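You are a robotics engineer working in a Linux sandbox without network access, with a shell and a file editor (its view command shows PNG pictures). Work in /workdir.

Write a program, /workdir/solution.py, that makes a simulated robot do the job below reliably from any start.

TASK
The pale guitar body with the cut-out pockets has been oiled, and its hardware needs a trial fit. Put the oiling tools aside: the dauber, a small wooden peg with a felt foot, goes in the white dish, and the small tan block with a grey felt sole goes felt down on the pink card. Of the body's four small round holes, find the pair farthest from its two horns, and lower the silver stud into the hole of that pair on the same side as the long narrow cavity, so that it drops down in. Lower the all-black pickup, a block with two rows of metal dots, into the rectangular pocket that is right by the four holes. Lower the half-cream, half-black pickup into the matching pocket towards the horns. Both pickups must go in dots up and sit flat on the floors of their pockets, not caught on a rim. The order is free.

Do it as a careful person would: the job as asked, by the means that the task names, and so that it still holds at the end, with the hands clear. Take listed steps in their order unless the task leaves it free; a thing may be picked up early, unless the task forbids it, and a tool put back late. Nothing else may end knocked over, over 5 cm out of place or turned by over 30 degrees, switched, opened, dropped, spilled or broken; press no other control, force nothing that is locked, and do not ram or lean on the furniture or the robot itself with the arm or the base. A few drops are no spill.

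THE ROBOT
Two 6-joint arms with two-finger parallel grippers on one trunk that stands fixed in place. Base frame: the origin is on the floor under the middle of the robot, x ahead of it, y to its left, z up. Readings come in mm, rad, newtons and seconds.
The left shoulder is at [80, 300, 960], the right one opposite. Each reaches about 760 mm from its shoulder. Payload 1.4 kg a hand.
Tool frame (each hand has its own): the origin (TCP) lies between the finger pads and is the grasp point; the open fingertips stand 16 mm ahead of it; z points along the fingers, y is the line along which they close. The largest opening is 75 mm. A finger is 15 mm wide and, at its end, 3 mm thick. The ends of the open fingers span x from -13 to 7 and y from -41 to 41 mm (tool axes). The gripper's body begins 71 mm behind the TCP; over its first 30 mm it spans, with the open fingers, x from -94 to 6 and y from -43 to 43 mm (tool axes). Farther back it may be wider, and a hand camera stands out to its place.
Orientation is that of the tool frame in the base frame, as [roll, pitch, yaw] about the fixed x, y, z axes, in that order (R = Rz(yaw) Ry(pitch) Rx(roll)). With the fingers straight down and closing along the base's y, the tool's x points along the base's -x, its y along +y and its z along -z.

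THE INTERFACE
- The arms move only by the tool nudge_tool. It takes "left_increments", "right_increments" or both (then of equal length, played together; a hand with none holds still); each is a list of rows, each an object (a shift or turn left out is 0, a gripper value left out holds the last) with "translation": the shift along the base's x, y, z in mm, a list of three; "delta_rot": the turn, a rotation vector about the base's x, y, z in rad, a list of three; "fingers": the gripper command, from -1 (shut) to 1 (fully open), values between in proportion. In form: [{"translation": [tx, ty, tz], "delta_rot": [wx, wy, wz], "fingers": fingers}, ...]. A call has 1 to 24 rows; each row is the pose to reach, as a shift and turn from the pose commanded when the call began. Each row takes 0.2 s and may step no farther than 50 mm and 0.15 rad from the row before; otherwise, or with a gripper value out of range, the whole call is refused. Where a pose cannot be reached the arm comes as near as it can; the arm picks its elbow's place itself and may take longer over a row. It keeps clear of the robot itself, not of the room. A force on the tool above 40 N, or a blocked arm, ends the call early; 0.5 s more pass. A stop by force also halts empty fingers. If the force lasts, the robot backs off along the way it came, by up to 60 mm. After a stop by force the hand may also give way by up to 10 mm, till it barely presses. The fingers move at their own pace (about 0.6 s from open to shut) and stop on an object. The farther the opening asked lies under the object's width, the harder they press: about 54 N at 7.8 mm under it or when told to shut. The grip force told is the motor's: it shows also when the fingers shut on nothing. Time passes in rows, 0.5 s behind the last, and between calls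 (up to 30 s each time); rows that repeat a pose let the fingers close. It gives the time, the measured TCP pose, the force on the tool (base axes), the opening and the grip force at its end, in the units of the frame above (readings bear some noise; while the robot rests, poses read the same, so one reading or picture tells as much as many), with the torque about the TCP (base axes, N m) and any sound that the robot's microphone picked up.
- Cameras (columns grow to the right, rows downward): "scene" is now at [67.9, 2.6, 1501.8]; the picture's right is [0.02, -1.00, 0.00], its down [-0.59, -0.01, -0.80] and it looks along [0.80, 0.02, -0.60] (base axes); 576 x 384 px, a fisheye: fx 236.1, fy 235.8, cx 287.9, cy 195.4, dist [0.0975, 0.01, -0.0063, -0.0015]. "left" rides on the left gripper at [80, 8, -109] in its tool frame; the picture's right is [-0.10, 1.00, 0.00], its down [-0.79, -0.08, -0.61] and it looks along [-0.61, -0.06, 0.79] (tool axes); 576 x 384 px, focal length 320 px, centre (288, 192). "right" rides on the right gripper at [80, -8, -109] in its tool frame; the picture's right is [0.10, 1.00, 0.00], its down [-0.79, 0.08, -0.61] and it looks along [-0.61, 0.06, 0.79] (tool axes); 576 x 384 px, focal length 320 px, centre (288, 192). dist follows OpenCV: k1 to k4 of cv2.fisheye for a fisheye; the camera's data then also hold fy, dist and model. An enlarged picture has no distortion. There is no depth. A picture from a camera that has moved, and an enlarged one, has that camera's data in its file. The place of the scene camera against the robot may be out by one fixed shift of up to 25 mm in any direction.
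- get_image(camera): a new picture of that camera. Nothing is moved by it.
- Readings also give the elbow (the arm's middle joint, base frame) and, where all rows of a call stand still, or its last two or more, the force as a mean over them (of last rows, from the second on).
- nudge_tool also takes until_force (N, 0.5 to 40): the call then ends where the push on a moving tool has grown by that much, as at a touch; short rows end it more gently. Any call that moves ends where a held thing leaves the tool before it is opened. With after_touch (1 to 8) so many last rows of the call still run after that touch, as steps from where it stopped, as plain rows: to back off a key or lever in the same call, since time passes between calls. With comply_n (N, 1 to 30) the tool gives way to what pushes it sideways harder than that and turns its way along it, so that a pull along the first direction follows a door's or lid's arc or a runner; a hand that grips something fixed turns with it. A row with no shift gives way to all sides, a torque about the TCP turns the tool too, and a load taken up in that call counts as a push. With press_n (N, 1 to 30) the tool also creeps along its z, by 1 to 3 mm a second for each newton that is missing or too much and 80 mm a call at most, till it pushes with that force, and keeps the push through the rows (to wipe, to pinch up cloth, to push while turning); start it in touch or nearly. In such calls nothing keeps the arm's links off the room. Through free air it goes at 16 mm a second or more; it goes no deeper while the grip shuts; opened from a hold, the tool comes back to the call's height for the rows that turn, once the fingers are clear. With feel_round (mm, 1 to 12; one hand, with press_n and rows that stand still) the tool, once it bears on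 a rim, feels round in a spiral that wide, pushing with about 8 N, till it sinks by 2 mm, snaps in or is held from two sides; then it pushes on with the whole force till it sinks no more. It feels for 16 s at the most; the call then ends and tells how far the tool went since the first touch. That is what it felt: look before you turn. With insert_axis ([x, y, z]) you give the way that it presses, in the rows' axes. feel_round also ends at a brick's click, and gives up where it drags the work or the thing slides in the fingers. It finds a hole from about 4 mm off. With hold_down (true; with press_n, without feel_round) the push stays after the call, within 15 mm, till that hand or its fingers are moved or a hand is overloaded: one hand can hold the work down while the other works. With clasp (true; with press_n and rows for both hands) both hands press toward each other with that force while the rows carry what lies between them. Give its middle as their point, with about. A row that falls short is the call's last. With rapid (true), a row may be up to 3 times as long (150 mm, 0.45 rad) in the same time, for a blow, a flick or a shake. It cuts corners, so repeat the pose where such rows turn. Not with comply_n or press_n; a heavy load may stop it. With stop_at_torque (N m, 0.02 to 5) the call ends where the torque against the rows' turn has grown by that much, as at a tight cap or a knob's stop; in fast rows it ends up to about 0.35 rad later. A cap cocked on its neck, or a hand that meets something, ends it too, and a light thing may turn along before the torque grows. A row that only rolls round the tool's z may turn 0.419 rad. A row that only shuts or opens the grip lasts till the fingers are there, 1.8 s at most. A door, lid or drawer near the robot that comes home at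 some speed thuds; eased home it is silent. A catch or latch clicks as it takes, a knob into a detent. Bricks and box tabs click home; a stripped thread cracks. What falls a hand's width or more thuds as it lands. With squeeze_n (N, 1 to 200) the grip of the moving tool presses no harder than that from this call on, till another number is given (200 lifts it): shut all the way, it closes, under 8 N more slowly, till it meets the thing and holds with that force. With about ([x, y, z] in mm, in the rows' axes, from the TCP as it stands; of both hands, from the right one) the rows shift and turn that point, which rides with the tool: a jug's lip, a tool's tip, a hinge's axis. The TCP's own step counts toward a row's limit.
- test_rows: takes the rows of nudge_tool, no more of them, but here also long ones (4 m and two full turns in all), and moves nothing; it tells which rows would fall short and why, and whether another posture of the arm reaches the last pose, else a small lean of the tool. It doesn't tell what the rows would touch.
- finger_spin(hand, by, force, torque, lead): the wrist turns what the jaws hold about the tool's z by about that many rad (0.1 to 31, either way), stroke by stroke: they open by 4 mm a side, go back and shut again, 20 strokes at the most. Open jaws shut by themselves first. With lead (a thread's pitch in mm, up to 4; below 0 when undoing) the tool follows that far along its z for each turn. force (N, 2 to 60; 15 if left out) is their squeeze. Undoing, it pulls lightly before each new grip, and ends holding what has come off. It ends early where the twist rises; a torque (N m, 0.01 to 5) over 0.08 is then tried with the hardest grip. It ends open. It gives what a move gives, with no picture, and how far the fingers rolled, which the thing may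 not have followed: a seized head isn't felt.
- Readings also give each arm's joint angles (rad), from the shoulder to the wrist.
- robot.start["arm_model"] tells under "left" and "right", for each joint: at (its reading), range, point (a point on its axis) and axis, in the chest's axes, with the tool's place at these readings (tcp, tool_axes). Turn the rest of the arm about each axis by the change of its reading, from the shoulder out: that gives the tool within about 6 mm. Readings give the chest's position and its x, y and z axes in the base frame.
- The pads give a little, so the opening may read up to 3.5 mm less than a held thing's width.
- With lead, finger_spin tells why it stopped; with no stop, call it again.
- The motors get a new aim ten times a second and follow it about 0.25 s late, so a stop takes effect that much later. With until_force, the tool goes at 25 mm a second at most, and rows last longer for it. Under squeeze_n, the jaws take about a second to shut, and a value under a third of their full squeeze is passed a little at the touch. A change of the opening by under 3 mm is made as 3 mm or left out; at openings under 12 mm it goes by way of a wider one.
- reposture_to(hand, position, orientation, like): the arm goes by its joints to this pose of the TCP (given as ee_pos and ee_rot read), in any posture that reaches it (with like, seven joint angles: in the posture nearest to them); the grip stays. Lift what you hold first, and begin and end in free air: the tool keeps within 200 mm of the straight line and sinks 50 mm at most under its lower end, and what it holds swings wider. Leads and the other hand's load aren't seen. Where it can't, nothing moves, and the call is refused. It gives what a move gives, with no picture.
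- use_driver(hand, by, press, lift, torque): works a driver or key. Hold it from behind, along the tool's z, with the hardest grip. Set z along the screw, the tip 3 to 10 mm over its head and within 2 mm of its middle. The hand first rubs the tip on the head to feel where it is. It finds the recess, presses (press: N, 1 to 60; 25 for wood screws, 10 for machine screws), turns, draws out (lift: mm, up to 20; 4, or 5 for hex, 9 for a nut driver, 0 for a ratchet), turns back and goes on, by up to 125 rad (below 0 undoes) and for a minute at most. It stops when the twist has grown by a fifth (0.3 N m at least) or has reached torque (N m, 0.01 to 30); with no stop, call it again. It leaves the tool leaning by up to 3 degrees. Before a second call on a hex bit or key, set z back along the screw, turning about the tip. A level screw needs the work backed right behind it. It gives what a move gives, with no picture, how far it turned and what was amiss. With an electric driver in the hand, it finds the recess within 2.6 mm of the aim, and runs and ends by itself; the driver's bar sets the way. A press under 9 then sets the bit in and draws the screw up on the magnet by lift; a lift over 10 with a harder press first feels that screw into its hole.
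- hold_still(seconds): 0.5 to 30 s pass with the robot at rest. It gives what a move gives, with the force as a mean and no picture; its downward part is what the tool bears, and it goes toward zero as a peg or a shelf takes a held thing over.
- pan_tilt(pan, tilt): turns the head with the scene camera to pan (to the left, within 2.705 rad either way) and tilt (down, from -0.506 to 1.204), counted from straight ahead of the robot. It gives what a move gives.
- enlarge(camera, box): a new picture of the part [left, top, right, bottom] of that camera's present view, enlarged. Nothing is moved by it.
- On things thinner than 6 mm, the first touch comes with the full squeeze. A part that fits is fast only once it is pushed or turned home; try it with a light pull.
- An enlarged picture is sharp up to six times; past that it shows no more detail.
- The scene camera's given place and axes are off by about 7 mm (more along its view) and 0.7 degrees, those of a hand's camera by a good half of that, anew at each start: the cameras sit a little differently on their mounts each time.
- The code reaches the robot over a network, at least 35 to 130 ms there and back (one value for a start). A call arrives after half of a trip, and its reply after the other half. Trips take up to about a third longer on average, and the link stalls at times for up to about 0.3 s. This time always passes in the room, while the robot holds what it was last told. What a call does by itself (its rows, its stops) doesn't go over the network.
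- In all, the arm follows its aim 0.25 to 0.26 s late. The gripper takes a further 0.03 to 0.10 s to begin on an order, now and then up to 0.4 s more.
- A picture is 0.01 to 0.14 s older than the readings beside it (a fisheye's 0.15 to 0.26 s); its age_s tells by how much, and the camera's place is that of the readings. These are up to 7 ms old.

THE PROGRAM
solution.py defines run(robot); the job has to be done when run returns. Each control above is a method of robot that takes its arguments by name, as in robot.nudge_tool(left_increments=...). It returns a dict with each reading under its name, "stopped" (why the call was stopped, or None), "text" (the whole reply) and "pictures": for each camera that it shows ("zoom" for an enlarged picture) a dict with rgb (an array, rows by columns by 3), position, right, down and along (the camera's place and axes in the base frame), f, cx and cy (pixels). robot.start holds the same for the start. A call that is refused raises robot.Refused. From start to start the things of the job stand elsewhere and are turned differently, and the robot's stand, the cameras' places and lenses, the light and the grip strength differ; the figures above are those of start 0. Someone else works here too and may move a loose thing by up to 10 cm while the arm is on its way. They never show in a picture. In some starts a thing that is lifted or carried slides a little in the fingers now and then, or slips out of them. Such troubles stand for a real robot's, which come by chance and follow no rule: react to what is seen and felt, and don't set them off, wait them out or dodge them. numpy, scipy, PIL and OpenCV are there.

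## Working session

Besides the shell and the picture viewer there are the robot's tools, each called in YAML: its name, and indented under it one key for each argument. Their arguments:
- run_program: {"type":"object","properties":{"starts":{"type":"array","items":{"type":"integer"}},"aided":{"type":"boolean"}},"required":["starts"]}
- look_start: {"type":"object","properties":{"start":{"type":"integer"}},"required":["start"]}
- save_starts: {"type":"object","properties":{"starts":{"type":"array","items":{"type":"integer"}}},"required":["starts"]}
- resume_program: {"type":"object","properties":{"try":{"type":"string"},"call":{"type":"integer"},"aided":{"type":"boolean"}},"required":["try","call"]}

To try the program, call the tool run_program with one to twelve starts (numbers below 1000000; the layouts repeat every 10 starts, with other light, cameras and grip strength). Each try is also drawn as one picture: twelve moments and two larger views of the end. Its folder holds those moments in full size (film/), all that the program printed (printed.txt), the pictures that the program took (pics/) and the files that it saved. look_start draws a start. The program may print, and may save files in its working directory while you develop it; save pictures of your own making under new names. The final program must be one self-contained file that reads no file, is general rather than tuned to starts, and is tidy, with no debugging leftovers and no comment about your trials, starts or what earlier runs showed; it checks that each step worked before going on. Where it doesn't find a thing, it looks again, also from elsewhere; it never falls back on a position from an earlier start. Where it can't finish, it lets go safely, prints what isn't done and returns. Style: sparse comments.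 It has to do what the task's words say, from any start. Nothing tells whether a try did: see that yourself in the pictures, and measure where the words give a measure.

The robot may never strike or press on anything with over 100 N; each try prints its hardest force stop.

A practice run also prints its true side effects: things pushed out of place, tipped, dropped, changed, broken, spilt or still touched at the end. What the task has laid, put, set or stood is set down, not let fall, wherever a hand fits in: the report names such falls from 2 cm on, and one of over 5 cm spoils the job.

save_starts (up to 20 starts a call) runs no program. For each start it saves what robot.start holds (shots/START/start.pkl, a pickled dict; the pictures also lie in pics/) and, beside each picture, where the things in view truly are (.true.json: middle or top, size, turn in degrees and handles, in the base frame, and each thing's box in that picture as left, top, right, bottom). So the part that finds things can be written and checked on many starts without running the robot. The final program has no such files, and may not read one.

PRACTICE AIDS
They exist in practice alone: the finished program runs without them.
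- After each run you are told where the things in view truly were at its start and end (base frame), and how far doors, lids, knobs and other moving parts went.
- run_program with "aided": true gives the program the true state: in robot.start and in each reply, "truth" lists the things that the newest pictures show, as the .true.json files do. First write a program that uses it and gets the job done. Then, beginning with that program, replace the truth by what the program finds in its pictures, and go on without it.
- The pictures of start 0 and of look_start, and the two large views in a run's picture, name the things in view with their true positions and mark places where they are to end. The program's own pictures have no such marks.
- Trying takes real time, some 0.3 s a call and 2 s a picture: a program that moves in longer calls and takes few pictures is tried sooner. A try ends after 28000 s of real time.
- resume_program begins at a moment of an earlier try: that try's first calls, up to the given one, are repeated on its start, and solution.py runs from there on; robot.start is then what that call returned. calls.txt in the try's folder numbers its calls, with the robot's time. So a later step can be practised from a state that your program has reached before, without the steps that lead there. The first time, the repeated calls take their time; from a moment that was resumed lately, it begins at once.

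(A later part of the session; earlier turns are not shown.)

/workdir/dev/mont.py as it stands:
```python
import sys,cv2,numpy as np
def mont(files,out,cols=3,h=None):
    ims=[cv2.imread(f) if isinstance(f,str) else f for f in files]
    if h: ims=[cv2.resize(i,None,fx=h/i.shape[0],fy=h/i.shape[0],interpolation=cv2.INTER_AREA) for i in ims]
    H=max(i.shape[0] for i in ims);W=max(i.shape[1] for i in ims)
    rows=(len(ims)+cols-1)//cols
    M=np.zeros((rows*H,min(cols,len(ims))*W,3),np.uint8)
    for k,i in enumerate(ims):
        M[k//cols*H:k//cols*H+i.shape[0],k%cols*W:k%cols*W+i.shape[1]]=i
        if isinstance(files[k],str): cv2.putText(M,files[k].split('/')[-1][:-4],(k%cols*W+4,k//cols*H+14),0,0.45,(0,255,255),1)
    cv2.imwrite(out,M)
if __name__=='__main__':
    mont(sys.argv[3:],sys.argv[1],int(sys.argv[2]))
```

```bash
cd /workdir/dev; cat parts/c_vision.py; cat models_src.py | cut -c1-200; cat tracer.py
```

```text
# ---------------------------------------------------------------- pictures and edge fitting

class View:
    """One pinhole picture, prepared for edge search."""

    def __init__(self, picture):
        self.rgb = np.ascontiguousarray(picture["rgb"], np.uint8)
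        self.f = float(picture["f"])
        self.centre = np.array([picture["cx"], picture["cy"]]) - 0.5
        self.size = np.array(self.rgb.shape[1::-1])
        u, _, v = np.linalg.svd(np.array([picture["right"], picture["down"], picture["along"]]).T)
        self.told = pose(picture["position"], u @ v)
        lab = cv2.cvtColor(self.rgb.astype(np.float32) / 255, cv2.COLOR_RGB2Lab)
        self.lab = np.dstack([cv2.GaussianBlur(lab[..., 0], (0, 0), 0.8), cv2.GaussianBlur(lab[..., 1:], (0, 0), 1.3)])
        self.hidden = np.zeros(self.rgb.shape[:2], np.uint8)

    def pixels(self, points):
        return self.centre + self.f * points[..., :2] / np.maximum(points[..., 2:], 5.0)

    def rays(self, pixels):
        pixels = np.atleast_2d(pixels)
        return np.c_[(pixels - self.centre) / self.f, np.ones(len(pixels))]

    def inside(self, pixels, margin=4):
        return ((pixels >= margin) & (pixels < self.size - 1 - margin)).all(-1)

    def sample(self, image, pixels):
        pixels = pixels.astype(np.float32)
        return cv2.remap(image, pixels[..., 0], pixels[..., 1], cv2.INTER_LINEAR, borderMode=cv2.BORDER_REPLICATE)

    def cover(self, solids, margin=3):
        """Mask of convex solids given in the camera's frame."""
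        mask = np.zeros(self.rgb.shape[:2], np.uint8)
        for solid in solids:
            solid = solid[solid[:, 2] > 10]
            if len(solid) > 2:
                corners = np.clip(self.pixels(solid), -9999, 9999).round().astype(np.int32)
                cv2.fillConvexPoly(mask, cv2.convexHull(corners), 1)
        return cv2.dilate(mask, np.ones((2 * margin + 1,) * 2, np.uint8))


class Edges:
    """Edge points of a model in one view; the outside lies to the left of each direction in the picture.

    A point's shade is the Lab change expected on the way out, or zero where any change will do.
    """

    def __init__(self, view, T, points, directions, shades, hidden=None):
        seen = apply(T, points)
        pixels = view.pixels(seen)
        keep = view.inside(pixels) & (seen[:, 2] > 20)
        at = pixels[keep].round().astype(int)
        free = view.hidden[at[:, 1], at[:, 0]] == 0
        keep[keep] = free if hidden is None else free & (hidden[at[:, 1], at[:, 0]] == 0)
        self.view, self.points, self.shades, self.pixels = view, points[keep], shades[keep], pixels[keep]
        ahead = unit(view.pixels(apply(T, self.points + 0.05 * directions[keep])) - self.pixels)
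        self.normals = np.c_[ahead[:, 1], -ahead[:, 0]]

    def motions(self, T):
        """How each point's pixel moves with a twist of the model in the camera's axes."""
        seen = apply(T, self.points)
        shift = np.zeros((len(seen), 2, 3))
        shift[:, 0, 0] = shift[:, 1, 1] = 1
        shift[:, :, 2] = -seen[:, :2] / seen[:, 2:]
        shift *= self.view.f / seen[:, 2, None, None]
        return np.dstack([shift, np.cross((seen - T[:3, 3])[:, None], shift)])

    def strength(self, change):
        expected = np.einsum("n...c,nc->n...", change, self.shades)
        free = ~self.shades.any(1)
        expected[free] = np.linalg.norm(change[free] * [1, 1.5, 1.5], axis=-1)
        return expected

    def search(self, reach):
        """Distance along each normal to the likeliest edge, and that edge's contrast."""
        steps = np.arange(-reach - 1, reach + 1.01, 0.5)
        line = self.pixels[:, None] + self.normals[:, None] * steps[:, None]
        side = self.normals[:, None, ::-1] * [1, -1]
        profile = sum(self.view.sample(self.view.lab, line + k * side) for k in (-1.2, 0, 1.2)) / 3
        slope, steps = self.strength(profile[:, 2:] - profile[:, :-2]), steps[2:-2]
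        before, here, after = slope[:, :-2], slope[:, 1:-1], slope[:, 2:]
        merit = np.where((here > before) & (here >= after), np.clip(here, 0, 10), 0)
        merit = merit * np.exp(-0.5 * (steps / reach) ** 2)
        best = np.arange(len(merit)), merit.argmax(1)
        a, b, c = before[best], here[best], after[best]
        offset = np.clip(0.25 * (a - c) / np.minimum(a - 2 * b + c, -1e-6), -0.5, 0.5)
        return steps[best[1]] + offset, np.where(merit[best] > 0, b, 0)

    def best_shift(self, reach, step):
        """The picture shift that lays these edges best on the picture's own."""
        if len(self.points) < 8:
            return np.zeros(2)
        smooth = cv2.GaussianBlur(self.view.lab, (0, 0), 0.6 * step)
        grid = np.arange(-(reach // step), reach // step + 1) * step
        shifts = np.array(list(itertools.product(grid, grid)), float)
        spots = self.pixels[:, None] + shifts
        across = 0.5 * step * self.normals[:, None]
        change = self.view.sample(smooth, spots + across) - self.view.sample(smooth, spots - across)
        across = across[..., ::-1] * [1, -1]
        lengthwise = self.view.sample(smooth, spots + across) - self.view.sample(smooth, spots - across)
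        slope = self.strength(change)
        merit = slope / (np.abs(slope) + 2 * np.linalg.norm(lengthwise, axis=-1) + 1.5)
        merit = (merit * self.view.inside(spots) * (self.view.sample(self.view.hidden, spots) == 0)).mean(0)
        return shifts[merit.argmax()]


Fit = namedtuple("Fit", "x cov share hits")


def fit(views, model, place, prior, reaches, shift=None, start=None):
    """Finds the parameters x, with the prior N(0, prior), that lay a model's edges on pictures of one camera.

    place(x) is the model's pose in the camera's frame; shift = (reach, step) first slides it over the first picture.
    """
    x = np.zeros(len(prior)) if start is None else np.array(start, float)
    known = np.linalg.inv(prior)
    T = place(x)
    twists = np.array([twist_between(T, place(x + d)) / d.sum() for d in np.diag(1e-3 * np.sqrt(np.diag(prior)))]).T
    if shift:
        edges = model(views[0], T)
        goal = edges.pixels + edges.best_shift(*shift)
        for _ in range(3 if len(goal) else 0):
            T = place(x)
            J = edges.motions(T).reshape(-1, 6) @ twists
            miss = (goal - views[0].pixels(apply(T, edges.points))).ravel()
            weight = 2.0 / len(goal)
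            x = x + np.linalg.solve(known + weight * J.T @ J, weight * J.T @ miss - known @ x)
    for least in reaches:
        T = place(x)
        A, b, hits, count = known.copy(), -known @ x, 0, 0
        for view in views:
            edges = model(view, T)
            if len(edges.points) < 3:
                continue
            scale = view.f / apply(T, edges.points)[:, 2]
            reach = max(least, round(0.7 * np.median(scale)))
            miss, contrast = edges.search(reach)
            J = np.einsum("nij,ni->nj", edges.motions(T), edges.normals) @ twists
            trust = (contrast > 0.8) * np.minimum(contrast / 4, 1) / (1 + (3 * miss / reach) ** 2) ** 2
            # Neighbouring points share their errors, so many of them count no more than a few dozen.
            weight = trust / (0.15 * reach ** 2) * min(1, 60 / len(miss))
            A += J.T @ (J * weight[:, None])
            b += J.T @ (weight * miss)
            hits += int(((contrast > 1.2) & (np.abs(miss) < np.maximum(1.3, 0.5 * scale))).sum())
            count += len(miss)
        x = x + np.linalg.solve(A, b)
    return Fit(x, np.linalg.inv(A), hits / max(count, 1), hits)


class Shape:
    """A thing as convex solids, each with the shade of its outline, and marks that show from above."""

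    def __init__(self, solids, marks=()):
        self.solids = [solid for solid, _ in solids]
        self.shades = [shade for _, shade in solids]
        self.marks = marks
        self.points = np.vstack(self.solids)

    def outline(self, view, T):
        hulls = []
        for solid in self.solids:
            pixels = view.pixels(apply(T, solid)).astype(np.float32)
            order = cv2.convexHull(pixels, clockwise=False, returnPoints=False)[:, 0]
            hulls.append((solid[order], pixels[order]))
        spacing = max(0.5, 3.0 * T[2, 3] / view.f)
        found = []
        for k, ((corners, _), shade) in enumerate(zip(hulls, self.shades)):
            if shade is None:
                continue
            points, directions = along(closed(corners), spacing)
            pixels = view.pixels(apply(T, points))
            keep = np.ones(len(points), bool)
            for _, other in hulls[:k] + hulls[k + 1:]:
                sides = unit(np.roll(other, -1, 0) - other)
                offset = pixels[:, None] - other
                keep &= (sides[:, 0] * offset[..., 1] - sides[:, 1] * offset[..., 0]).min(1) < 0.3
            found.append((points[keep], directions[keep], np.tile(shade, (keep.sum(), 1))))
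        eye = inv(T)[:3, 3]
        for line, shade in self.marks:
            if unit(eye - line[0])[2] > 0.25:
                points, directions = along(closed(line[::-1]), spacing)
                found.append((points, directions, np.tile(shade, (len(points), 1))))
        return [np.vstack(column).astype(float) for column in zip(*found)]


# ---------------------------------------------------------------- the things of the job, each in its own frame

BENCH, TOP, FLOOR = 900.0, 942.0, 924.0  # heights of the bench, the guitar's top and its pickup pockets' floors
DISH_HEIGHT = 36.3
ANY, LIGHTER, DARKER = (0, 0, 0), (1, 0, 0), (-1, 0, 0)

# Edge of the guitar's top face in tenths of a millimetre; the horns point along -y, the long cavity lies at -x.
CONTOUR = np.array([pair.split(",") for pair in """
@OUTLINE@
""".split()], float) / 10
HOLES = np.array([[-47.0, 85.6], [34.4, 87.3], [-42.6, 41.5], [31.1, 49.3]])
HOLE_RADIUS = 4.9

# Seen edges of one finger in the tool's frame, with y counted outward from its pad.
FINGER = np.array([[5.99, 25.02, -53.7], [5.78, 7.59, -11.8], [5.62, 2.79, 15.63], [5.27, 0, 15.07], [-5.99, 0, 15.0],
                   [-26.58, 0.24, -9.74]])


def guitar_edges(step):
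    rims = [closed(ring(HOLE_RADIUS, 0, hole)[::-1]) for hole in HOLES]
    lines = [along(closed(np.c_[CONTOUR, np.zeros(len(CONTOUR))]), step)] + [along(rim, step / 2) for rim in rims]
    points, directions = (np.vstack(column) for column in zip(*lines))
    return points, -directions, np.tile(DARKER, (len(points), 1)).astype(float)


GUITAR_EDGES = guitar_edges(3.0)
BRIDGE_POCKET = pose((-5.4, 1.3, FLOOR - TOP), 0.5 * DEG * UP)
NECK_POCKET = pose((-4.2, -97.2, FLOOR - TOP), 0.4 * DEG * UP)
STUD_HOLE = pose((-47.0, 84.4, 916 - TOP))


def guitar_relief():
    """Heights over the guitar's own frame, a millimetre to the cell, with its origin at cell (250, 250)."""
    top = cv2.fillPoly(np.zeros((500, 500), np.uint8), [(CONTOUR[:, ::-1] + 250).round().astype(np.int32)], 1)
    body = cv2.morphologyEx(top, cv2.MORPH_CLOSE, cv2.getStructuringElement(cv2.MORPH_ELLIPSE, (61, 61)))
    relief = np.where(body, 911.0, BENCH)
    relief[208:284, 230:274] = relief[210:285, 131:174] = FLOOR
    relief[219:274, 72:162] = 911.0
    return np.where(top, TOP, relief).astype(np.float32)


RELIEF = guitar_relief()

# Tints against the bench's colour (logarithms of green, red over green, blue over green) and their spreads.
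TINTS = {"orange": ((-0.6, 0.21, -0.46), (0.5, 0.09, 0.11)), "tan": ((-0.05, 0.08, -0.22), (0.25, 0.05, 0.07)),
         "white": ((-0.15, -0.09, 0.06), (0.25, 0.035, 0.035)), "pink": ((-0.08, 0.2, 0.24), (0.4, 0.12, 0.08)),
         "black": ((-1.0, -0.11, 0.11), (0.6, 0.05, 0.05)), "cream": ((0.2, -0.08, -0.04), (0.25, 0.07, 0.045)),
         "chrome": ((-0.5, -0.09, 0.06), (0.7, 0.045, 0.045)), "steel": ((-0.5, -0.01, -0.01), (0.22, 0.06, 0.06))}
WOOD = (0.3, -0.3, -0.9)


class Thing:
    """period: the turn about its upright after which it looks the same (0 if round). probes: (points, tint, weight).

    grips: (heading in its own frame, width, distance short of its middle), taken at grip_height.
    """

    def __init__(self, name, shape, probes, period, foot, grips=(), grip_height=0.0):
        self.name, self.shape, self.probes, self.period, self.foot = name, shape, probes, period, foot
        self.grips, self.grip_height = grips, grip_height
        self.T = None


def pickup(name, half):
    dots = [(ring(2.4, 18.4, (9.93 * i, y), 10), ANY) for i in np.arange(6) - 2.5 for y in (-8.65, 8.65)]
    bobbins = [(slab(65.7, 16.7, 8.35, 15.8, 18.4, y), shade)
               for y, shade in ((-8.7, LIGHTER), (8.7, LIGHTER if half == "black" else ANY))]
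    rows = [box((-27, -10, 10, 27), (4 * side, 13 * side), [18.4]) for side in (-1, 1)]
    probes = [(rows[0], "black", 0.5), (rows[1], half, 0.5), (rows[1], "cream" if half == "black" else "black", -0.7),
              (rounded(96, 66, 25, 18.4)[::2], "black", -1.3)]
    return Thing(name, Shape([(slab(66, 33.5, 6.8, 1.6, 15.8), LIGHTER)] + bobbins, dots), probes,
                 np.pi if half == "black" else 2 * np.pi, 12, ((0, 34, 0), (0, 34, 14), (np.pi / 2, 66, 0)), 19.5)


def make_things():
    stud = Shape([(lathe((3.9, 0), (4.55, 1), (4.55, 24.9)), ANY), (lathe((3.2, 24.9), (3.2, 31.8)), ANY),
                  (lathe((6.45, 31.8), (6.45, 34.6), (3.7, 36.5)), ANY)])
    dauber = Shape([(lathe((13, 0), (13, 10)), ANY), (lathe((13, 10), (13, 17.7), (11.4, 20.5), (7.7, 25.7)), WOOD),
                    (lathe((7, 25.7), (8.95, 59.8), (5.2, 63.8)), WOOD)])
    block = Shape([(slab(60, 40, 1.5, 0, 6), ANY),
                   (np.vstack([slab(52.5, 31.5, 0.5, 6, 32), slab(59.2, 38.2, 3.2, 10, 28)]), WOOD)])
    dish = Shape([(lathe((26.4, 0), (36, 31)), ANY), (lathe((37.9, 31), (37.9, DISH_HEIGHT)), None)],
                 [(ring(37.4, DISH_HEIGHT, count=48), (-0.8, 0.3, 0.5))])
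    card = Shape([(slab(127, 76, 0.5, 0.5, 1.8), (0, -0.8, 0.6))])
    return (
        Thing("dauber", dauber, [(box([0], [0], (22, 32, 42, 52, 62)), "orange", 1),
                                 (box([0], (-18, 18), (40, 60)), "orange", -1)], 0, 0, ((0, 17.5, 0),), 53),
        Thing("felt block", block, [(box((-22, 0, 22), (-12, 12), [32]), "tan", 1),
                                    (np.vstack([box((-38, 38), (-12, 12), [32]), box([0], (-28, 28), [32])]), "tan", -1)],
              np.pi, 12, ((0, 39, 0), (np.pi / 2, 59, 0)), 23),
        pickup("cream and black pickup", "cream"),
        pickup("black pickup", "black"),
        Thing("stud", stud, [(box([0], [0], (4, 9, 14, 19)), "steel", 0.5), (ring(3, 36, count=4), "chrome", 0.5),
                             (box([0], (-10, 10), (10, 20)), "steel", -0.4), (ring(11, 36, count=6), "chrome", -0.5)],
              0, 0, ((0, 13, 0),), 33.2),
        Thing("white dish", dish, [(np.vstack([ring(12, 36, count=4), ring(27, 36, count=8)]), "white", 1),
                                   (ring(50, 36, count=8), "white", -1)], 0, 12),
        Thing("pink card", card, [(box((-55, 0, 55), (-30, 30), [2]), "pink", 1),
                                  (box((-75, 0, 75), (-50, 50), [2]), "pink", -1)], np.pi, 12))


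# ======== development trace (not part of the final program)
import functools, pickle as _pk, time as _time, traceback as _tb
np.set_printoptions(precision=1, suppress=True, linewidth=200)
_log = open("trace.txt", "w", buffering=1)
_n = [0]
_rec = []
def _say(*a):
    print(*a, file=_log)
_fit = fit
def fit(views, model, place, prior, reaches, shift=None, start=None):
    r = _fit(views, model, place, prior, reaches, shift, start)
    _last[:] = [views, model, place(r.x), r, place(np.zeros(len(r.x)))]
    if _best[0] is None or r.hits > _best[0][3].hits: _best[0] = list(_last)
    return r
_last = []; _best = [None]
def _shot(tag):
    if _best[0] is None: return ""
    views, model, T, r, T0 = _best[0]
    ims = []
    for v in views[:2]:
        im = v.rgb[..., ::-1].copy()
        for TT, c in ((T0, (255, 128, 0)), (T, (0, 0, 255))):
            e = model(v, TT)
            for u in e.pixels[::1 if TT is T else 3]: cv2.circle(im, (int(u[0] * 16), int(u[1] * 16)), 9, c, -1, cv2.LINE_AA, 4)
        ims.append(im)
    _n[0] += 1
    if tag != "inspect" or r.share < 0.8: cv2.imwrite("fit_%03d_%s.jpg" % (_n[0], tag), np.hstack(ims), [1, 88])
    d = twist_between(T0, T)
    return "#%d share %.2f hits %d moved(cam) %s %s" % (_n[0], r.share, r.hits, d[:3], d[3:] / DEG)
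def _pack(v):
    if isinstance(v, View): return ("view", cv2.imencode(".png", v.rgb)[1].tobytes(), v.f, v.centre, v.told, cv2.imencode(".png", v.hidden)[1].tobytes())
    if isinstance(v, Thing): return ("thing", v.name)
    if isinstance(v, Arm): return ("arm", v.side, {k: _pack(getattr(v, k)) for k in ("told_mount", "mount", "error", "cov", "last_look", "play", "held", "hold", "first_hold", "lens")}, {k: x for k, x in v.state.items() if k != "pictures"})
    if isinstance(v, list): return [_pack(x) for x in v]
    return v
def _snap(name, w, a, k):
    _pk.dump(dict(name=name, guitar=w.guitar, eye_error=w.eye_error, things={t.name: t.T for t in w.things}, args=[_pack(x) for x in a], kw=k), open("snap_%03d.pkl" % (_n[0] + 1), "wb"))
def _wrap(cls, name, after):
    f = getattr(cls, name)
    @functools.wraps(f)
    def g(self, *a, **k):
        if name.startswith(("sight_", "inspect", "survey")): _best[0] = None
        out = err = None
        if name.startswith("sight_"): _snap(name, self, a, k)
        try:
            out = f(self, *a, **k); return out
        except Exception as e:
            err = e; raise
        finally:
            try: after(self, a, k, out, err)
            except Exception: _say("trace error", _tb.format_exc())
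    setattr(cls, name, g)
_W = [None]
def _rel(T):
    T = inv(_W[0].guitar) @ T
    return "%s yaw %.1f lean %.1f" % (T[:3, 3], bearing(T[:, 0]) / DEG, lean_of(T) / DEG)
def _tool(arm, T=None):
    T = inv(_W[0].guitar) @ (arm.tool if T is None else T)
    return "%s head %.1f tilt %.1f roll %.1f" % (T[:3, 3], bearing(T[:, 1]) / DEG - 90, np.arccos(-T[2, 2]) / DEG, np.arcsin(T[2, 1]) / DEG)
_wrap(World, "survey", lambda s, a, k, o, e: (_W.__setitem__(0, s), _say("survey", _shot("survey"), s.guitar[:3, 3] if s.guitar is not None else None, e or "")))
_wrap(World, "inspect", lambda s, a, k, o, e: _say("inspect", a[0].name, _shot("inspect"), _rel(o[0]) if o else e))
_wrap(World, "sight_guitar", lambda s, a, k, o, e: (_say("  guitar", o, _shot("guitar"), "tool", _tool(a[0])), _rec.append((a[0].side, o, a[0].last_look, a[0].corrected(a[0].last_look), _best[0][3].hits if _best[0] else 0)), _pk.dump(_rec, open("looks.pkl", "wb"))))
_wrap(World, "sight_thing", lambda s, a, k, o, e: _say("  thing", a[1].name, _shot("thing"), _rel(a[1].T), o, e or ""))
_wrap(World, "sight_held", lambda s, a, k, o, e: _say("  held", _shot("held"), _rel(a[0].tool @ a[0].hold), "pad in thing", apply(inv(a[0].hold), PAD), e or ""))
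_wrap(World, "calibrate", lambda s, a, k, o, e: _say("calibrated", a[0].side, twist_between(a[0].told_mount, a[0].mount)[:3], a[0].error[:3], a[0].error[11:14], a[0].error[14:17] / DEG, e or ""))
_wrap(Arm, "send", lambda s, a, k, o, e: _say("    send", s.side[0], len(a[0]), "t", s.state["time_s"], "miss", twist_between(a[0][-1], s.reading)[:3], "gap", s.gap, "F", s.state[s.side + "_contact_force"], "room %.2f" % s.posture(s.reading)[1], _tool(s) if _W[0] else "", s.state["stopped"] or "", [l for l in s.state["text"].split("\n") if "sound" in l or "short" in l or "reach" in l] or ""))
_wrap(Job, "choose", lambda s, a, k, o, e: _say("choose", a[0].name, e or (o[0].arm.side, "%.1f %.1f" % (o[0].cost, o[1].cost if o[1] else 0), _tool(o[0].arm, o[0].tool), o[1] and _tool(o[0].arm, o[1].tool), o[2] is not None and _rel(o[2]))))
for _name in ("take", "put", "put_back", "insert_pickup", "start_stud", "press_home", "set_down"):
    _wrap(Job, _name, lambda s, a, k, o, e, _name=_name: _say(_name, e or "ok"))
_wrap(World, "sight_seated", lambda s, a, k, o, e: _say("seated", a[1].name, _shot("seated"), a[1].T is not None and _rel(a[1].T)))
def _look(s, a, k, o, e):
    arm, goal = a
    if arm.held is None or e: return
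    T = arm.tool @ arm.hold; eye = (arm.tool @ arm.mount)[:3, 3]
    r = unit((T[:3, 3] - eye) * [1, 1, 0]); m = twist_between(goal, T)
    _say("LOOK", arm.held.name[:6], "along %.2f across %.2f over %.2f" % (m[:3] @ r, m[:3] @ np.cross(UP, r), m[2]), "rot", m[3:] / DEG, "elev %.0f" % (np.arcsin(unit(eye - T[:3, 3])[2]) / DEG), "slide", twist_between(pose(PAD), arm.hold @ inv(arm.first_hold) @ pose(PAD)) / [1, 1, 1, DEG, DEG, DEG])
_wrap(Job, "look", _look)
_wrap(Arm, "press", lambda s, a, k, o, e: _say("PRESS", np.round(a[:2], 1), "F", s.state[s.side + "_contact_force"], s.state["stopped"] or "", e or ""))
_wrap(Job, "hover", lambda s, a, k, o, e: _say("HOVER", o, e or ""))
def _truth(s, a, k, o, e):
    r = s.robot.get_image(camera=a[0].side) if "truth" in s.robot.start else {}
    t = r.get("truth")
    if t:
        if isinstance(t, dict): t = sum((v if isinstance(v, list) else [v] for v in t.values()), [])
        _say("TRUE", [(x["name"], x.get("centre") or x.get("top"), x.get("tilt")) for x in t if x["name"] in ("bridge stud", "lower tailpiece hole")])
_wrap(Job, "sunk", _truth)
_print = print
def print(*a, **k):
    _print(*a, **k)
    if "file" not in k: _print("PRINT", *a, file=_log)
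```

```bash
cd /workdir/dev; cat exp16.py; cat exp7.py; grep TRIAL ../runs/035_start20/trace.txt; tail -20 ../runs/035_start23/trace.txt; ls ../runs/035_start23 ../runs/035_start23/pics | head -80
```

```text
def run(robot):
    job=Job(robot);world=job.world
    for arm in job.arms:
        arm.travel(pose(arm.reading[:3, 3] + [-15, 0, 110], arm.reading[:3, :3]));arm.park()
    thing=job.stud
    for _ in range(3):
        world.review(job.seats)
        pick,place,spot=job.choose(thing);arm=pick.arm
        if not arm.calibrated: world.calibrate(arm)
        try: job.take(thing,pick);break
        except Failed: arm.move(arm.above(arm.tool,60));arm.park()
    goal=job.goal(thing);goal=goal@pose(rot=wrap(bearing((place.tool @ arm.hold)[:, 0]) - bearing(goal[:, 0]))*UP)
    mouth=raised(goal,26)
    job.cross(arm,arm.above(mouth@inv(arm.hold),18))
    left=arm.tool[:3,1];ahead=np.cross(left,UP)
    variants={'A':(1.0,2.5),'B':(2.0,4.0),'C':(1.0,4.0),'D':(2.0,6.0)}
    res={k:[] for k in variants}
    for aside in (0.9,-0.9,0,1.4,-1.4):
      for name,(F,A) in variants.items():
        job.hover(arm,pose(-2.5*ahead+aside*left)@mouth,1.5,0.7)
        m=thing.T[:3,3]-mouth[:3,3]
        low=raised(arm.reading,-m[2]-1.5)
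        way=[(nudged(arm.reading,s*twist_between(arm.reading,low)),0) for s in (.33,.67,1,1)]+[(low,F/2),(low,F)]
        N=40
        for k in range(1,N+1):
            way.append((pose(ahead*6.5*k/N+left*A*np.sin(k*np.pi/2 - np.pi/4)*1.414*(k<N))@low,F))
        arm.press(8,3,way)
        sunk=job.sunk(arm,mouth);e=thing.T[:3,3]-mouth[:3,3]
        _say('TRIAL',name,aside,'from %.1f %.1f %.1f to %.1f %.1f sunk %.1f'%(m@ahead,m@left,m[2],e@ahead,e@left,sunk))
        res[name].append(int(sunk>1.8))
        if sunk>1.8:
            for f in (6,9,11):
                s=arm.reading;up=arm.loaded(raised(s,sunk*.5),-f*min(1,sunk/8))
                arm.travel(raised(s,min(sunk,6)+4),step=4)
                sunk=job.sunk(arm,mouth)
                if sunk<-1: break
                for _ in range(6):
                    arm.travel(raised(arm.reading,8),step=4)
                    if arm.reading[2,3]-s[2,3]>sunk+7: break
                sunk=job.sunk(arm,mouth)
                if sunk<-1: break
        job.lift_clear(arm)
    print(res)
def run(robot):
    job=Job(robot);job.order=[job.stud]
    job.work();print(job.in_place(job.stud))
TRIAL A 0.9 from -3.0 0.5 3.0 to 0.7 -0.2 sunk 3.5
TRIAL B 0.9 from -3.1 1.0 1.8 to -4.5 -0.3 sunk 1.7
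TRIAL C 0.9 from -3.5 1.5 0.2 to -3.5 0.1 sunk 1.7
TRIAL D 0.9 from -1.9 1.5 3.2 to 4.7 0.7 sunk 0.1
TRIAL A -0.9 from -1.2 -1.3 2.7 to 3.6 -1.8 sunk -0.2
TRIAL B -0.9 from -2.9 -0.9 2.6 to -3.4 -2.1 sunk 2.3
TRIAL C -0.9 from -3.4 -0.8 4.4 to 0.3 -0.3 sunk -0.5
TRIAL D -0.9 from -2.8 -0.6 1.5 to 3.2 -0.2 sunk -0.8
TRIAL A 0 from -1.5 -0.3 0.9 to -1.6 -0.2 sunk 1.2
TRIAL B 0 from -3.4 0.1 1.2 to -2.5 -0.5 sunk 2.1
TRIAL C 0 from -2.3 0.4 2.7 to -3.1 0.4 sunk 2.4
TRIAL D 0 from -4.7 -1.2 0.9 to -3.2 -0.2 sunk 2.7
TRIAL A 1.4 from -2.4 1.4 1.9 to 3.4 1.1 sunk -3.8
TRIAL B 1.4 from -2.6 0.9 0.7 to 1.3 2.2 sunk -0.8
TRIAL C 1.4 from -2.2 1.6 0.8 to 1.8 0.4 sunk -0.9
TRIAL D 1.4 from -1.5 1.4 0.7 to 3.7 1.4 sunk -0.6
TRIAL A -1.4 from -1.5 -1.0 0.6 to 5.3 -2.0 sunk -1.1
TRIAL B -1.4 from -3.5 -1.5 0.6 to 4.1 -1.9 sunk -1.0
TRIAL C -1.4 from -2.2 -1.4 0.6 to 0.3 -0.1 sunk 6.2
TRIAL D -1.4 from -3.3 -2.0 0.7 to 0.6 -1.2 sunk -1.5
    send r 4 t 46.6 miss [-1.6 -1.9 -0.4] gap 31.3 F [-4.7, -1.2, -0.3] room 0.63 [ -30.7 -194.3   -0.6] head 10.9 tilt 36.8 roll -0.1  
  thing stud #13 share 0.92 hits 218 moved(cam) [-0.1  0.2  0.1] [ 0.  -0.  -0.1] [ -21.9 -193.3  -42. ] yaw -1.2 lean 0.0 True 
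    send r 4 t 48.2 miss [2.1 0.2 1.1] gap 31.3 F [0.7, -0.1, 1.6] room 0.64 [ -25.9 -194.2   -2.3] head 10.7 tilt 38.0 roll 0.0  
    send r 4 t 49.6 miss [-1.3 -0.4 -0.4] gap 31.3 F [-4.2, -0.9, -0.1] room 0.64 [ -28.2 -194.6   -4.2] head 10.5 tilt 37.2 roll -0.1  
    send r 4 t 51.0 miss [ 1.1  0.  -1.5] gap 31.3 F [1.7, 0.3, 0.7] room 0.64 [ -26.4 -193.8   -5.7] head 10.7 tilt 37.5 roll 0.2  
    send r 4 t 52.6 miss [-2.  -1.1 -4.3] gap 31.3 F [2.1, -0.4, -0.4] room 0.65 [ -29.  -195.3   -8.9] head 10.3 tilt 36.9 roll -0.2  
    send r 4 t 54.0 miss [0.8 0.7 2. ] gap 31.3 F [-0.7, 0.5, -2.2] room 0.64 [ -26.8 -193.8   -3.1] head 10.7 tilt 37.6 roll 0.1  
    send r 2 t 55.2 miss [ 0.  -0.3  0.2] gap 11.3 F [2.0, 0.2, 0.2] room 0.64 [ -26.9 -194.1   -2.9] head 10.9 tilt 37.6 roll -0.1  
take ok
    send r 5 t 57.1 miss [-0.7 -0.2  1.3] gap 11.3 F [-10.1, -1.2, -5.0] room 0.23 [ -27.6 -194.3   94.4] head 10.7 tilt 40.6 roll -0.0  
    send r 14 t 60.6 miss [0.7 4.2 4.9] gap 11.3 F [5.2, 3.7, 2.5] room 0.15 [-54.8  80.6  98. ] head 28.0 tilt 56.0 roll 2.1  
    send r 4 t 62.0 miss [ 1.3 -0.7  0.1] gap 11.3 F [-0.5, -0.6, 0.8] room 0.24 [-57.8  80.8  57.1] head 28.1 tilt 52.0 roll 2.3  
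  held #14 share 0.99 hits 133 moved(cam) [1.2 0.2 0.2] [-0.2  0.5  2. ] [-46.2  90.   20.7] yaw 15.2 lean 15.0 pad in thing [ 0.4  0.1 34.3] 
  guitar True #15 share 0.96 hits 436 moved(cam) [-3.5  0.9  1.4] [-0.2 -0.2  0. ] tool [-60.9  82.9  56. ] head 28.2 tilt 51.8 roll 2.2
LOOK stud along 4.57 across 6.59 over 19.56 rot [ 10.6 -10.4   0.7] elev 15 slide [-0.1 -0.1  0.  -1.6 -0.   1.3]
    send r 4 t 63.8 miss [ -7.1  -1.2 -19. ] gap 11.3 F [4.3, 3.2, -0.9] room -0.15 [-62.5  80.2  33.4] head 28.0 tilt 45.5 roll 0.9  ['right hand out of reach, approached as far as the arm can: row 3 (row 3: the arm is stretched; short by 5.0 mm and 0.087 rad)']
  held #16 share 0.98 hits 131 moved(cam) [ 1.1  0.1 -0.6] [0.4 0.5 2. ] [-54.9  86.1  -4.4] yaw 15.9 lean 7.8 pad in thing [ 0.8  0.2 34.2] 
  guitar False #17 share 0.18 hits 79 moved(cam) [ 3.3 -2.1  0.5] [0.1 0.3 0.3] tool [-62.5  80.2  33.4] head 28.0 tilt 45.5 roll 0.9
LOOK stud along -3.29 across 4.58 over -4.40 rot [ 6.  -5.   0.6] elev 21 slide [ 0.2 -0.1 -0.3 -1.6  0.6  1.2]
HOVER None the guitar body is not where it was
../runs/035_start23:
calls.txt
film
film.png
fit_001_survey.jpg
fit_009_guitar.jpg
fit_010_guitar.jpg
fit_011_thing.jpg
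fit_012_thing.jpg
fit_013_thing.jpg
fit_014_held.jpg
fit_015_guitar.jpg
fit_016_held.jpg
fit_017_guitar.jpg
looks.pkl
pics
printed.txt
snap_009.pkl
snap_010.pkl
snap_011.pkl
snap_012.pkl
snap_013.pkl
snap_014.pkl
snap_015.pkl
snap_016.pkl
snap_017.pkl
solution.py
trace.txt

../runs/035_start23/pics:
000_left.json
000_left.png
000_right.json
000_right.png
000_scene.json
000_scene.png
008_scene.json
008_scene.png
009_zoom.json
009_zoom.png
010_zoom.json
010_zoom.png
011_zoom.json
011_zoom.png
012_zoom.json
012_zoom.png
013_zoom.json
013_zoom.png
014_zoom.json
014_zoom.png
015_zoom.json
015_zoom.png
017_zoom.json
017_zoom.png
018_zoom.json
018_zoom.png
019_zoom.json
019_zoom.png
020_zoom.json
020_zoom.png
024_right.json
024_right.png
027_right.json
027_right.png
028_zoom.json
028_zoom.png
031_zoom.json
031_zoom.png
033_zoom.json
033_zoom.png
046_right.json
046_right.png
047_zoom.json
047_zoom.png
049_right.json
049_right.png
050_zoom.json
050_zoom.png
```

```bash
cd /workdir/dev; grep -l "feel_round" *.py parts_old_*/*.py ../runs/*/solution.py; grep -n "feel_round" exp*.py | cut -c1-260; cat t6.py; cat lib.py | head -60
```

```text
exp2.py
../runs/015_start21/solution.py
exp2.py:24:        arm.send([arm.reading],press_n=6,feel_round=4,insert_axis=[0,0,-1])
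from lib import *
import time
for s in map(int,sys.argv[1:]):
    class R: start=pickle.load(open(f'../shots/{s%10}/start.pkl','rb'))
    j=Job(R);w=j.world
    V=[View(p) for p in zooms(f'009_start{s}')];w.take_tiles=lambda:[V[1],V[2],V[0],V[3]];w.head_view=lambda c,r:w.plan
    w.survey();w.eye_error=np.eye(4)
    print(s,[w.search(t) for t in w.things])
    def tool(T):
        T=inv(w.guitar)@T;return "%s head %.0f tilt %.1f"%(T[:3,3].round(),bearing(T[:,1])/DEG-90,np.arccos(-T[2,2])/DEG)
    g=np.array(TRUTH[s%10]['guitar body']['centre'])
    for a in j.arms: a.error[:2]=w.guitar[:2,3]-g[:2]
    for th in (j.dauber,j.block,j.cream,j.black,j.stud):
        for k in range(3):
            t=time.time()
            try: pick,place,spot=j.choose(th)
            except Failed as e: print(e);break
            print('  ',th.name[:6].ljust(6),pick.arm.side.ljust(5),pick.width,'%.1f %.1f'%(pick.cost,place.cost),tool(pick.tool),'->',tool(place.tool),'relay' if spot is not None else '',round(time.time()-t,1))
            th.T=j.goal(th) if spot is None else spot
            if spot is None: break
import glob,sys,pickle
sys.path.insert(0,'/workdir/dev')
for f in sorted(glob.glob('/workdir/dev/parts/*.py')): exec(compile(open(f).read(),f,'exec'))
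from mont import mont
np.set_printoptions(precision=2,suppress=True,linewidth=200)
def draw(view,edges,im=None,colour=(0,0,255),n=0):
    im=view.rgb[...,::-1].copy() if im is None else im
    for u,nn in zip(edges.pixels,edges.normals):
        cv2.circle(im,tuple((u*16).astype(int)),10,colour,-1,cv2.LINE_AA,4)
        if n: cv2.line(im,tuple((u*16).astype(int)),tuple(((u+n*nn)*16).astype(int)),colour,1,cv2.LINE_AA,4)
    return im
import json,os
from PIL import Image
def load(path):
    p=json.load(open(path[:-4]+'.json'));p['rgb']=np.array(Image.open(path).convert('RGB'));return p
def zooms(run): return [load(f) for f in sorted(glob.glob(f'/workdir/runs/{run}/pics/*_zoom.png'))]
TRUTH=pickle.load(open('/workdir/dev/truth.pkl','rb'))

def _view(v):
    _,png,f,c,told,hid=v
    view=View(dict(rgb=cv2.imdecode(np.frombuffer(png,np.uint8),1),f=f,cx=c[0]+.5,cy=c[1]+.5,position=told[:3,3],right=told[:3,0],down=told[:3,1],along=told[:3,2]))
    view.hidden=cv2.imdecode(np.frombuffer(hid,np.uint8),0);return view
def snap(path):
    d=pickle.load(open(path,'rb'));w=World(None);w.guitar,w.eye_error=d['guitar'],d['eye_error']
    T={t.name:t for t in w.things}
    for n,x in d['things'].items(): T[n].T=x
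    def un(v):
        if isinstance(v,list): return [un(x) for x in v]
        if isinstance(v,tuple) and v and isinstance(v[0],str):
            if v[0]=='view': return _view(v)
            if v[0]=='thing': return T[v[1]]
            if v[0]=='arm':
                a=Arm.__new__(Arm);a.side=v[1];a.sign=1 if v[1]=='left' else -1;a.shoulder=np.array([60.,300*a.sign,960]);a.state=v[3];a.play=0.;a.slack=np.zeros(6)
                for k,x in v[2].items(): setattr(a,k,un(x))
                return a
        return v
    return d['name'],w,un(d['args']),d['kw']
LAST=[]
_fit0=fit
def fit(views, model, place, prior, reaches, shift=None, start=None):
    r=_fit0(views, model, place, prior, reaches, shift, start);LAST[:]=[views,model,place(r.x),r,place(np.zeros(len(r.x)))];return r
def overlay(k=0,scale=1,crop=None):
    views,model,T,r,T0=LAST;v=views[k];e=model(v,T)
    im=cv2.resize(v.rgb[...,::-1],None,fx=scale,fy=scale,interpolation=cv2.INTER_CUBIC)
    if len(e.points)>2:
        sc=v.f/apply(T,e.points)[:,2];miss,con=e.search(max(2,round(.7*np.median(sc))))
        ok=(con>1.2)&(np.abs(miss)<np.maximum(1.3,.5*sc))
        for u,o in zip(e.pixels,ok): cv2.circle(im,tuple((((u+.5)*scale-.5)*16).astype(int)),14,(0,200,0) if o else (0,0,255),-1,cv2.LINE_AA,4)
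    if crop:
        lo=np.maximum((e.pixels.min(0)-15)*scale,0).astype(int);hi=((e.pixels.max(0)+15)*scale).astype(int);im=im[lo[1]:hi[1],lo[0]:hi[0]]
    return im
```

```bash
cd /workdir/dev; cat exp2.py; cat ../runs/015_start21/printed.txt | head -40; python3 t6.py 0 1 2 3 4 5 6 7 8 9 2>&1 | cut -c1-170 || true; ls ../runs | head -40
```

```text
def run(robot):
    job=Job(robot);world=job.world
    for arm in job.arms:
        arm.travel(pose(arm.reading[:3, 3] + [-15, 0, 110], arm.reading[:3, :3]));arm.park()
    world.aim_head();world.survey()
    for thing in world.things: world.search(thing)
    thing=job.stud
    for _ in range(3):
        world.locate(thing)
        pick,place,spot=job.choose(thing);arm=pick.arm
        if not arm.calibrated: world.calibrate(arm)
        try: job.take(thing,pick);break
        except Failed: job.withdraw(arm)
    first=job.goal(thing);spin=wrap(bearing((place.tool @ arm.hold)[:, 0]) - bearing(first[:, 0]))
    seat=lambda h,o=(0,0): raised(pose((*o,0))@first,h)@pose(rot=spin*UP)@inv(arm.hold)
    def look():
        views = [world.hand_view(arm), world.hand_view(arm, np.vstack([apply(T @ arm.hold, thing.shape.points) for T in (arm.tool, seat(24))]))]
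        world.sight_held(arm, views[1]);world.sight_guitar(arm, views);thing.T = arm.tool @ arm.hold
    rel=lambda: (thing.T.__setitem__(slice(None),arm.tool@arm.hold), (arm.tool@arm.hold)[:3,3]-first[:3,3]-26*UP)[1]
    job.cross(arm,seat(44));look()
    for o in ((0,0),(1.5,0),(0,1.5),(-2,0),(0,-2.5),(0,0)):
        arm.settle(seat(33,o),1,3,tries=3);look();arm.settle(seat(31,o),.8,3,tries=3)
        a=rel();t=arm.state['time_s']
        arm.send([arm.reading],press_n=6,feel_round=4,insert_axis=[0,0,-1])
        b=rel();txt=arm.state['text']
        try: look()
        except Failed as e: print(e)
        print(o,'from',a,'to',b,'seen',rel(),'lean %.1f'%(lean_of(thing.T)/DEG),'t %.1f'%(arm.state['time_s']-t),arm.state['stopped'],[l for l in txt.split('\n') if not l.startswith(('left','right_','right j','chest','head','time'))])
        arm.move(raised(arm.tool,34-b[2]-26),step=8)
(0, 0) from [0.6 0.  7.8] to [12.9 10.9 -2.1] seen [9.7 5.1 0.1] lean 11.0 t 18.2 None ['the right tool went since the first touch: [1.4, 1.6, -1.9]']
(1.5, 0) from [-2.5 -2.2  1.3] to [-1.1 -2.8 -2.8] seen [-0.5 -1.6 -6.3] lean 1.6 t 4.9 stopped in row 1 (right hand): it sank and bears again, or is held from two sides; the commanded pose is now the measured one ['the right tool went since the first touch: [0.0, -0.3, -5.2]', 'stopped in row 1 (right hand): it sank and bears again, or is held from two sides; the commanded pose is now the measured one']
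(0, 1.5) from [-1.1 -0.3 -1.1] to [ 6.4  6.5 -6.7] seen [ 2.7  1.2 -6.7] lean 5.9 t 22.3 None ['the right tool went since the first touch: [0.4, 0.3, -2.1]']
(-2, 0) from [-5.3 -4.6 -3.6] to [ 1.  3. -9.] seen [-1.  -0.2 -8. ] lean 8.8 t 20.1 None ['the right tool went since the first touch: [-0.4, -0.3, -4.0]']
(0, -2.5) from [-4.7 -4.9 -5.1] to [ -0.2   1.5 -11.1] seen [ -1.4  -0.5 -10.1] lean 7.2 t 20.3 None ['the right tool went since the first touch: [-0.4, 0.2, -4.4]']
(0, 0) from [-3.7 -3.8 -6.8] to [  1.6   3.7 -11.5] seen [  0.7   1.5 -11.7] lean 7.6 t 20.6 None ['the right tool went since the first touch: [-0.4, 0.1, -3.5]']
Traceback (most recent call last):
  File "/workdir/dev/t6.py", line 7, in <module>
    w.survey();w.eye_error=np.eye(4)
    ~~~~~~~~^^
  File "/workdir/dev/parts/f_world.py", line 122, in survey
    tiles = self.take_tiles()
  File "/workdir/dev/t6.py", line 6, in <lambda>
    V=[View(p) for p in zooms(f'009_start{s}')];w.take_tiles=lambda:[V[1],V[2],V[0],V[3]];w.head_view=lambda c,r:w.plan
                                                                     ~^^^
IndexError: list index out of range
002_start0
003_start0
004_start2
004_start6
004_start8
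005_start2
005_start6
005_start8
006_start7
006_start8
007_start3
008_start8
009_start20
009_start21
009_start22
009_start23
009_start24
009_start25
009_start26
009_start27
009_start28
009_start29
010_start21
011_start21
012_start21
013_start21
014_start21
014_start22
015_start21
016_start21
016_start23
017_start21
017_start22
017_start25
017_start27
018_start21
018_start27
019_start22
019_start23
019_start27
```

```bash
cd /workdir/dev; python3 t6.py 20 21 22 23 24 25 26 27 28 29 2>&1 | cut -c1-170
```

```text
20 [True, True, True, True, True, True, True]
   dauber right 17.5 0.2 0.2 [ -13. -107.   26.] head 12 tilt 47.5 -> [  40. -299.   18.] head -7 tilt 47.5  0.2
   felt b left  59 0.1 0.2 [-41. 198.  28.] head -1 tilt 35.0 -> [-127.  504.  -12.] head -19 tilt 35.0  0.4
   cream  right 34 0.1 0.1 [-117. -212.  -18.] head -0 tilt 40.0 -> [-10. -97.  18.] head 0 tilt 40.0  0.1
   black  left  66 0.7 0.7 [-59. 322. -19.] head 21 tilt 45.0 -> [-149.  -85.  -19.] head -31 tilt 45.0 relay 0.5
   black  right 34 0.5 0.3 [-147.  -94.  -19.] head 59 tilt 50.0 -> [-12.   1.  17.] head 0 tilt 50.0  0.1
   stud   right 13 0.2 0.2 [ -28. -194.   -5.] head 3 tilt 47.5 -> [-52.  81.  37.] head 31 tilt 47.5  0.3
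21 [True, True, True, True, True, True, True]
   dauber right 17.5 0.0 0.0 [ -12. -107.   27.] head 15 tilt 30.0 -> [ -78. -360.   20.] head -15 tilt 30.0  0.2
   felt b left  59 0.0 0.1 [-41. 198.  28.] head -1 tilt 30.0 -> [-106.  502.  -12.] head 47 tilt 30.0  0.4
   cream  right 34 0.0 0.0 [-116. -212.  -17.] head -0 tilt 30.0 -> [ -9. -97.  19.] head 0 tilt 30.0  0.1
   black  left  34 0.7 1.1 [-15. 396. -19.] head -32 tilt 52.5 -> [-26.   1.  17.] head 0 tilt 52.5  0.1
   stud   right 13 0.1 0.1 [ -27. -194.   -4.] head 6 tilt 40.0 -> [-52.  81.  38.] head 35 tilt 40.0  0.2
22 [True, True, True, True, True, True, True]
   dauber right 17.5 0.0 0.0 [ -12. -107.   27.] head 16 tilt 30.0 -> [ -41. -362.   20.] head -13 tilt 30.0  0.3
   felt b left  59 0.0 0.0 [-41. 198.  28.] head -1 tilt 30.0 -> [-26. 491. -12.] head 30 tilt 30.0  0.4
   cream  right 34 0.0 0.0 [-117. -212.  -17.] head -0 tilt 32.5 -> [ -9. -97.  19.] head 0 tilt 32.5  0.1
   black  left  34 1.0 1.1 [-96. 365. -20.] head 41 tilt 55.0 -> [-12.   1.  16.] head 0 tilt 55.0  0.1
   stud   right 13 0.1 0.1 [ -27. -194.   -4.] head 6 tilt 40.0 -> [-52.  81.  38.] head 35 tilt 40.0  0.2
23 [True, True, True, True, True, True, True]
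   dauber right 17.5 0.1 0.1 [ -13. -108.   26.] head 18 tilt 42.5 -> [   6. -325.   19.] head -2 tilt 42.5  0.3
   felt b left  59 0.0 0.0 [-41. 198.  28.] head -1 tilt 32.5 -> [-131.  374.  -12.] head 17 tilt 32.5  0.6
   cream  right 34 0.2 0.2 [-118. -212.  -19.] head -1 tilt 45.0 -> [-10. -97.  17.] head 0 tilt 45.0  0.2
   black  left  34 0.6 1.5 [-38. 409. -19.] head 5 tilt 52.5 -> [-26.   1.  17.] head 0 tilt 52.5  0.1
   stud   right 13 0.4 0.4 [ -28. -194.   -6.] head 11 tilt 55.0 -> [-52.  81.  36.] head 35 tilt 55.0  0.3
24 [True, True, True, True, True, True, True]
   dauber right 17.5 0.1 0.1 [ -13. -108.   26.] head 18 tilt 42.5 -> [ -31. -392.   19.] head -12 tilt 42.5  0.5
   felt b left  59 0.0 0.6 [-41. 198.  28.] head -1 tilt 32.5 -> [-113.  418.  -12.] head 82 tilt 32.5  0.7
   cream  right 34 0.1 0.2 [-118. -212.  -19.] head -0 tilt 45.0 -> [-10. -97.  17.] head 0 tilt 45.0  0.1
   black  left  34 0.6 1.3 [-43. 265. -19.] head 4 tilt 52.5 -> [-26.   1.  17.] head 0 tilt 52.5  0.1
   stud   right 13 0.4 0.4 [ -28. -194.   -6.] head 9 tilt 55.0 -> [-52.  81.  36.] head 36 tilt 55.0  0.3
25 [True, True, True, True, True, True, True]
   dauber right 17.5 0.0 0.0 [ -12. -107.   27.] head 14 tilt 35.0 -> [  12. -373.   19.] head -14 tilt 35.0  0.4
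   felt b left  59 0.0 0.6 [-40. 198.  28.] head -1 tilt 30.0 -> [-125.  482.  -12.] head 86 tilt 30.0  0.7
   cream  right 34 0.0 0.0 [-117. -212.  -17.] head -0 tilt 32.5 -> [ -9. -97.  19.] head 0 tilt 32.5  0.2
   black  left  34 0.7 1.3 [-113.  361.  -19.] head 37 tilt 52.5 -> [-26.   1.  17.] head 0 tilt 52.5  0.1
   stud   right 13 0.1 0.1 [ -27. -194.   -4.] head 5 tilt 40.0 -> [-52.  81.  38.] head 34 tilt 40.0  0.4
26 [True, True, True, True, True, True, True]
   dauber right 17.5 0.1 0.1 [ -13. -107.   26.] head 10 tilt 40.0 -> [   7. -276.   19.] head -8 tilt 40.0  0.6
   felt b left  59 0.1 0.1 [-42. 197.  27.] head -1 tilt 40.0 -> [ 14. 456. -13.] head -2 tilt 40.0  0.7
   cream  right 34 0.0 0.0 [-117. -212.  -18.] head -0 tilt 37.5 -> [-10. -97.  18.] head 0 tilt 37.5  0.2
   black  left  66 0.8 0.8 [ 64. 338. -19.] head -20 tilt 50.0 -> [-152.  -56.  -19.] head -30 tilt 50.0 relay 0.8
   black  right 34 0.3 0.2 [-149.  -65.  -19.] head 60 tilt 45.0 -> [-11.   1.  17.] head 0 tilt 45.0  0.1
   stud   right 13 0.1 0.2 [ -28. -194.   -5.] head 1 tilt 42.5 -> [-52.  82.  37.] head 29 tilt 42.5  0.3
27 [True, True, True, True, True, True, True]
   dauber right 17.5 0.0 0.0 [ -12. -107.   27.] head 15 tilt 30.0 -> [ -81. -336.   20.] head -13 tilt 30.0  0.2
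   felt b left  59 0.0 0.2 [-40. 198.  28.] head -1 tilt 30.0 -> [-85. 509. -12.] head -24 tilt 30.0  0.5
   cream  right 34 0.0 0.0 [-117. -212.  -17.] head -0 tilt 30.0 -> [ -9. -97.  19.] head 0 tilt 30.0  0.1
   black  left  34 0.6 1.1 [ 26. 295. -19.] head 12 tilt 52.5 -> [-26.   1.  17.] head 0 tilt 52.5  0.1
   stud   right 13 0.1 0.1 [ -27. -194.   -4.] head 5 tilt 40.0 -> [-52.  81.  38.] head 35 tilt 40.0  0.2
28 [True, True, True, True, True, True, True]
   dauber right 17.5 0.0 0.0 [ -12. -108.   27.] head 19 tilt 35.0 -> [   4. -442.   19.] head -17 tilt 35.0  0.5
   felt b left  59 0.0 0.0 [-40. 198.  28.] head -1 tilt 30.0 -> [-123.  312.  -12.] head -15 tilt 30.0  0.8
   cream  right 34 0.0 0.1 [-117. -212.  -18.] head -0 tilt 35.0 -> [ -9. -97.  18.] head 0 tilt 35.0  0.1
   black  left  34 0.7 0.4 [ -9. 363. -19.] head -60 tilt 47.5 -> [-12.   1.  17.] head 0 tilt 47.5  0.1
   stud   right 13 0.1 0.2 [ -28. -194.   -5.] head 10 tilt 45.0 -> [-52.  81.  37.] head 38 tilt 45.0  0.3
29 [True, True, True, True, True, True, True]
   dauber right 17.5 0.0 0.0 [ -12. -107.   27.] head 14 tilt 30.0 -> [ -31. -312.   20.] head -9 tilt 30.0  0.5
   felt b left  59 0.0 0.6 [-40. 198.  28.] head -1 tilt 30.0 -> [-119.  547.  -12.] head -44 tilt 30.0  0.8
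   cream  right 34 0.0 0.0 [-117. -212.  -17.] head -0 tilt 32.5 -> [ -9. -97.  19.] head 0 tilt 32.5  0.2
   black  left  34 0.9 2.0 [-98. 351. -19.] head -70 tilt 52.5 -> [-12.   1.  17.] head 0 tilt 52.5  0.1
   stud   right 13 0.1 0.1 [ -27. -194.   -4.] head 4 tilt 40.0 -> [-52.  81.  38.] head 33 tilt 40.0  0.4
```

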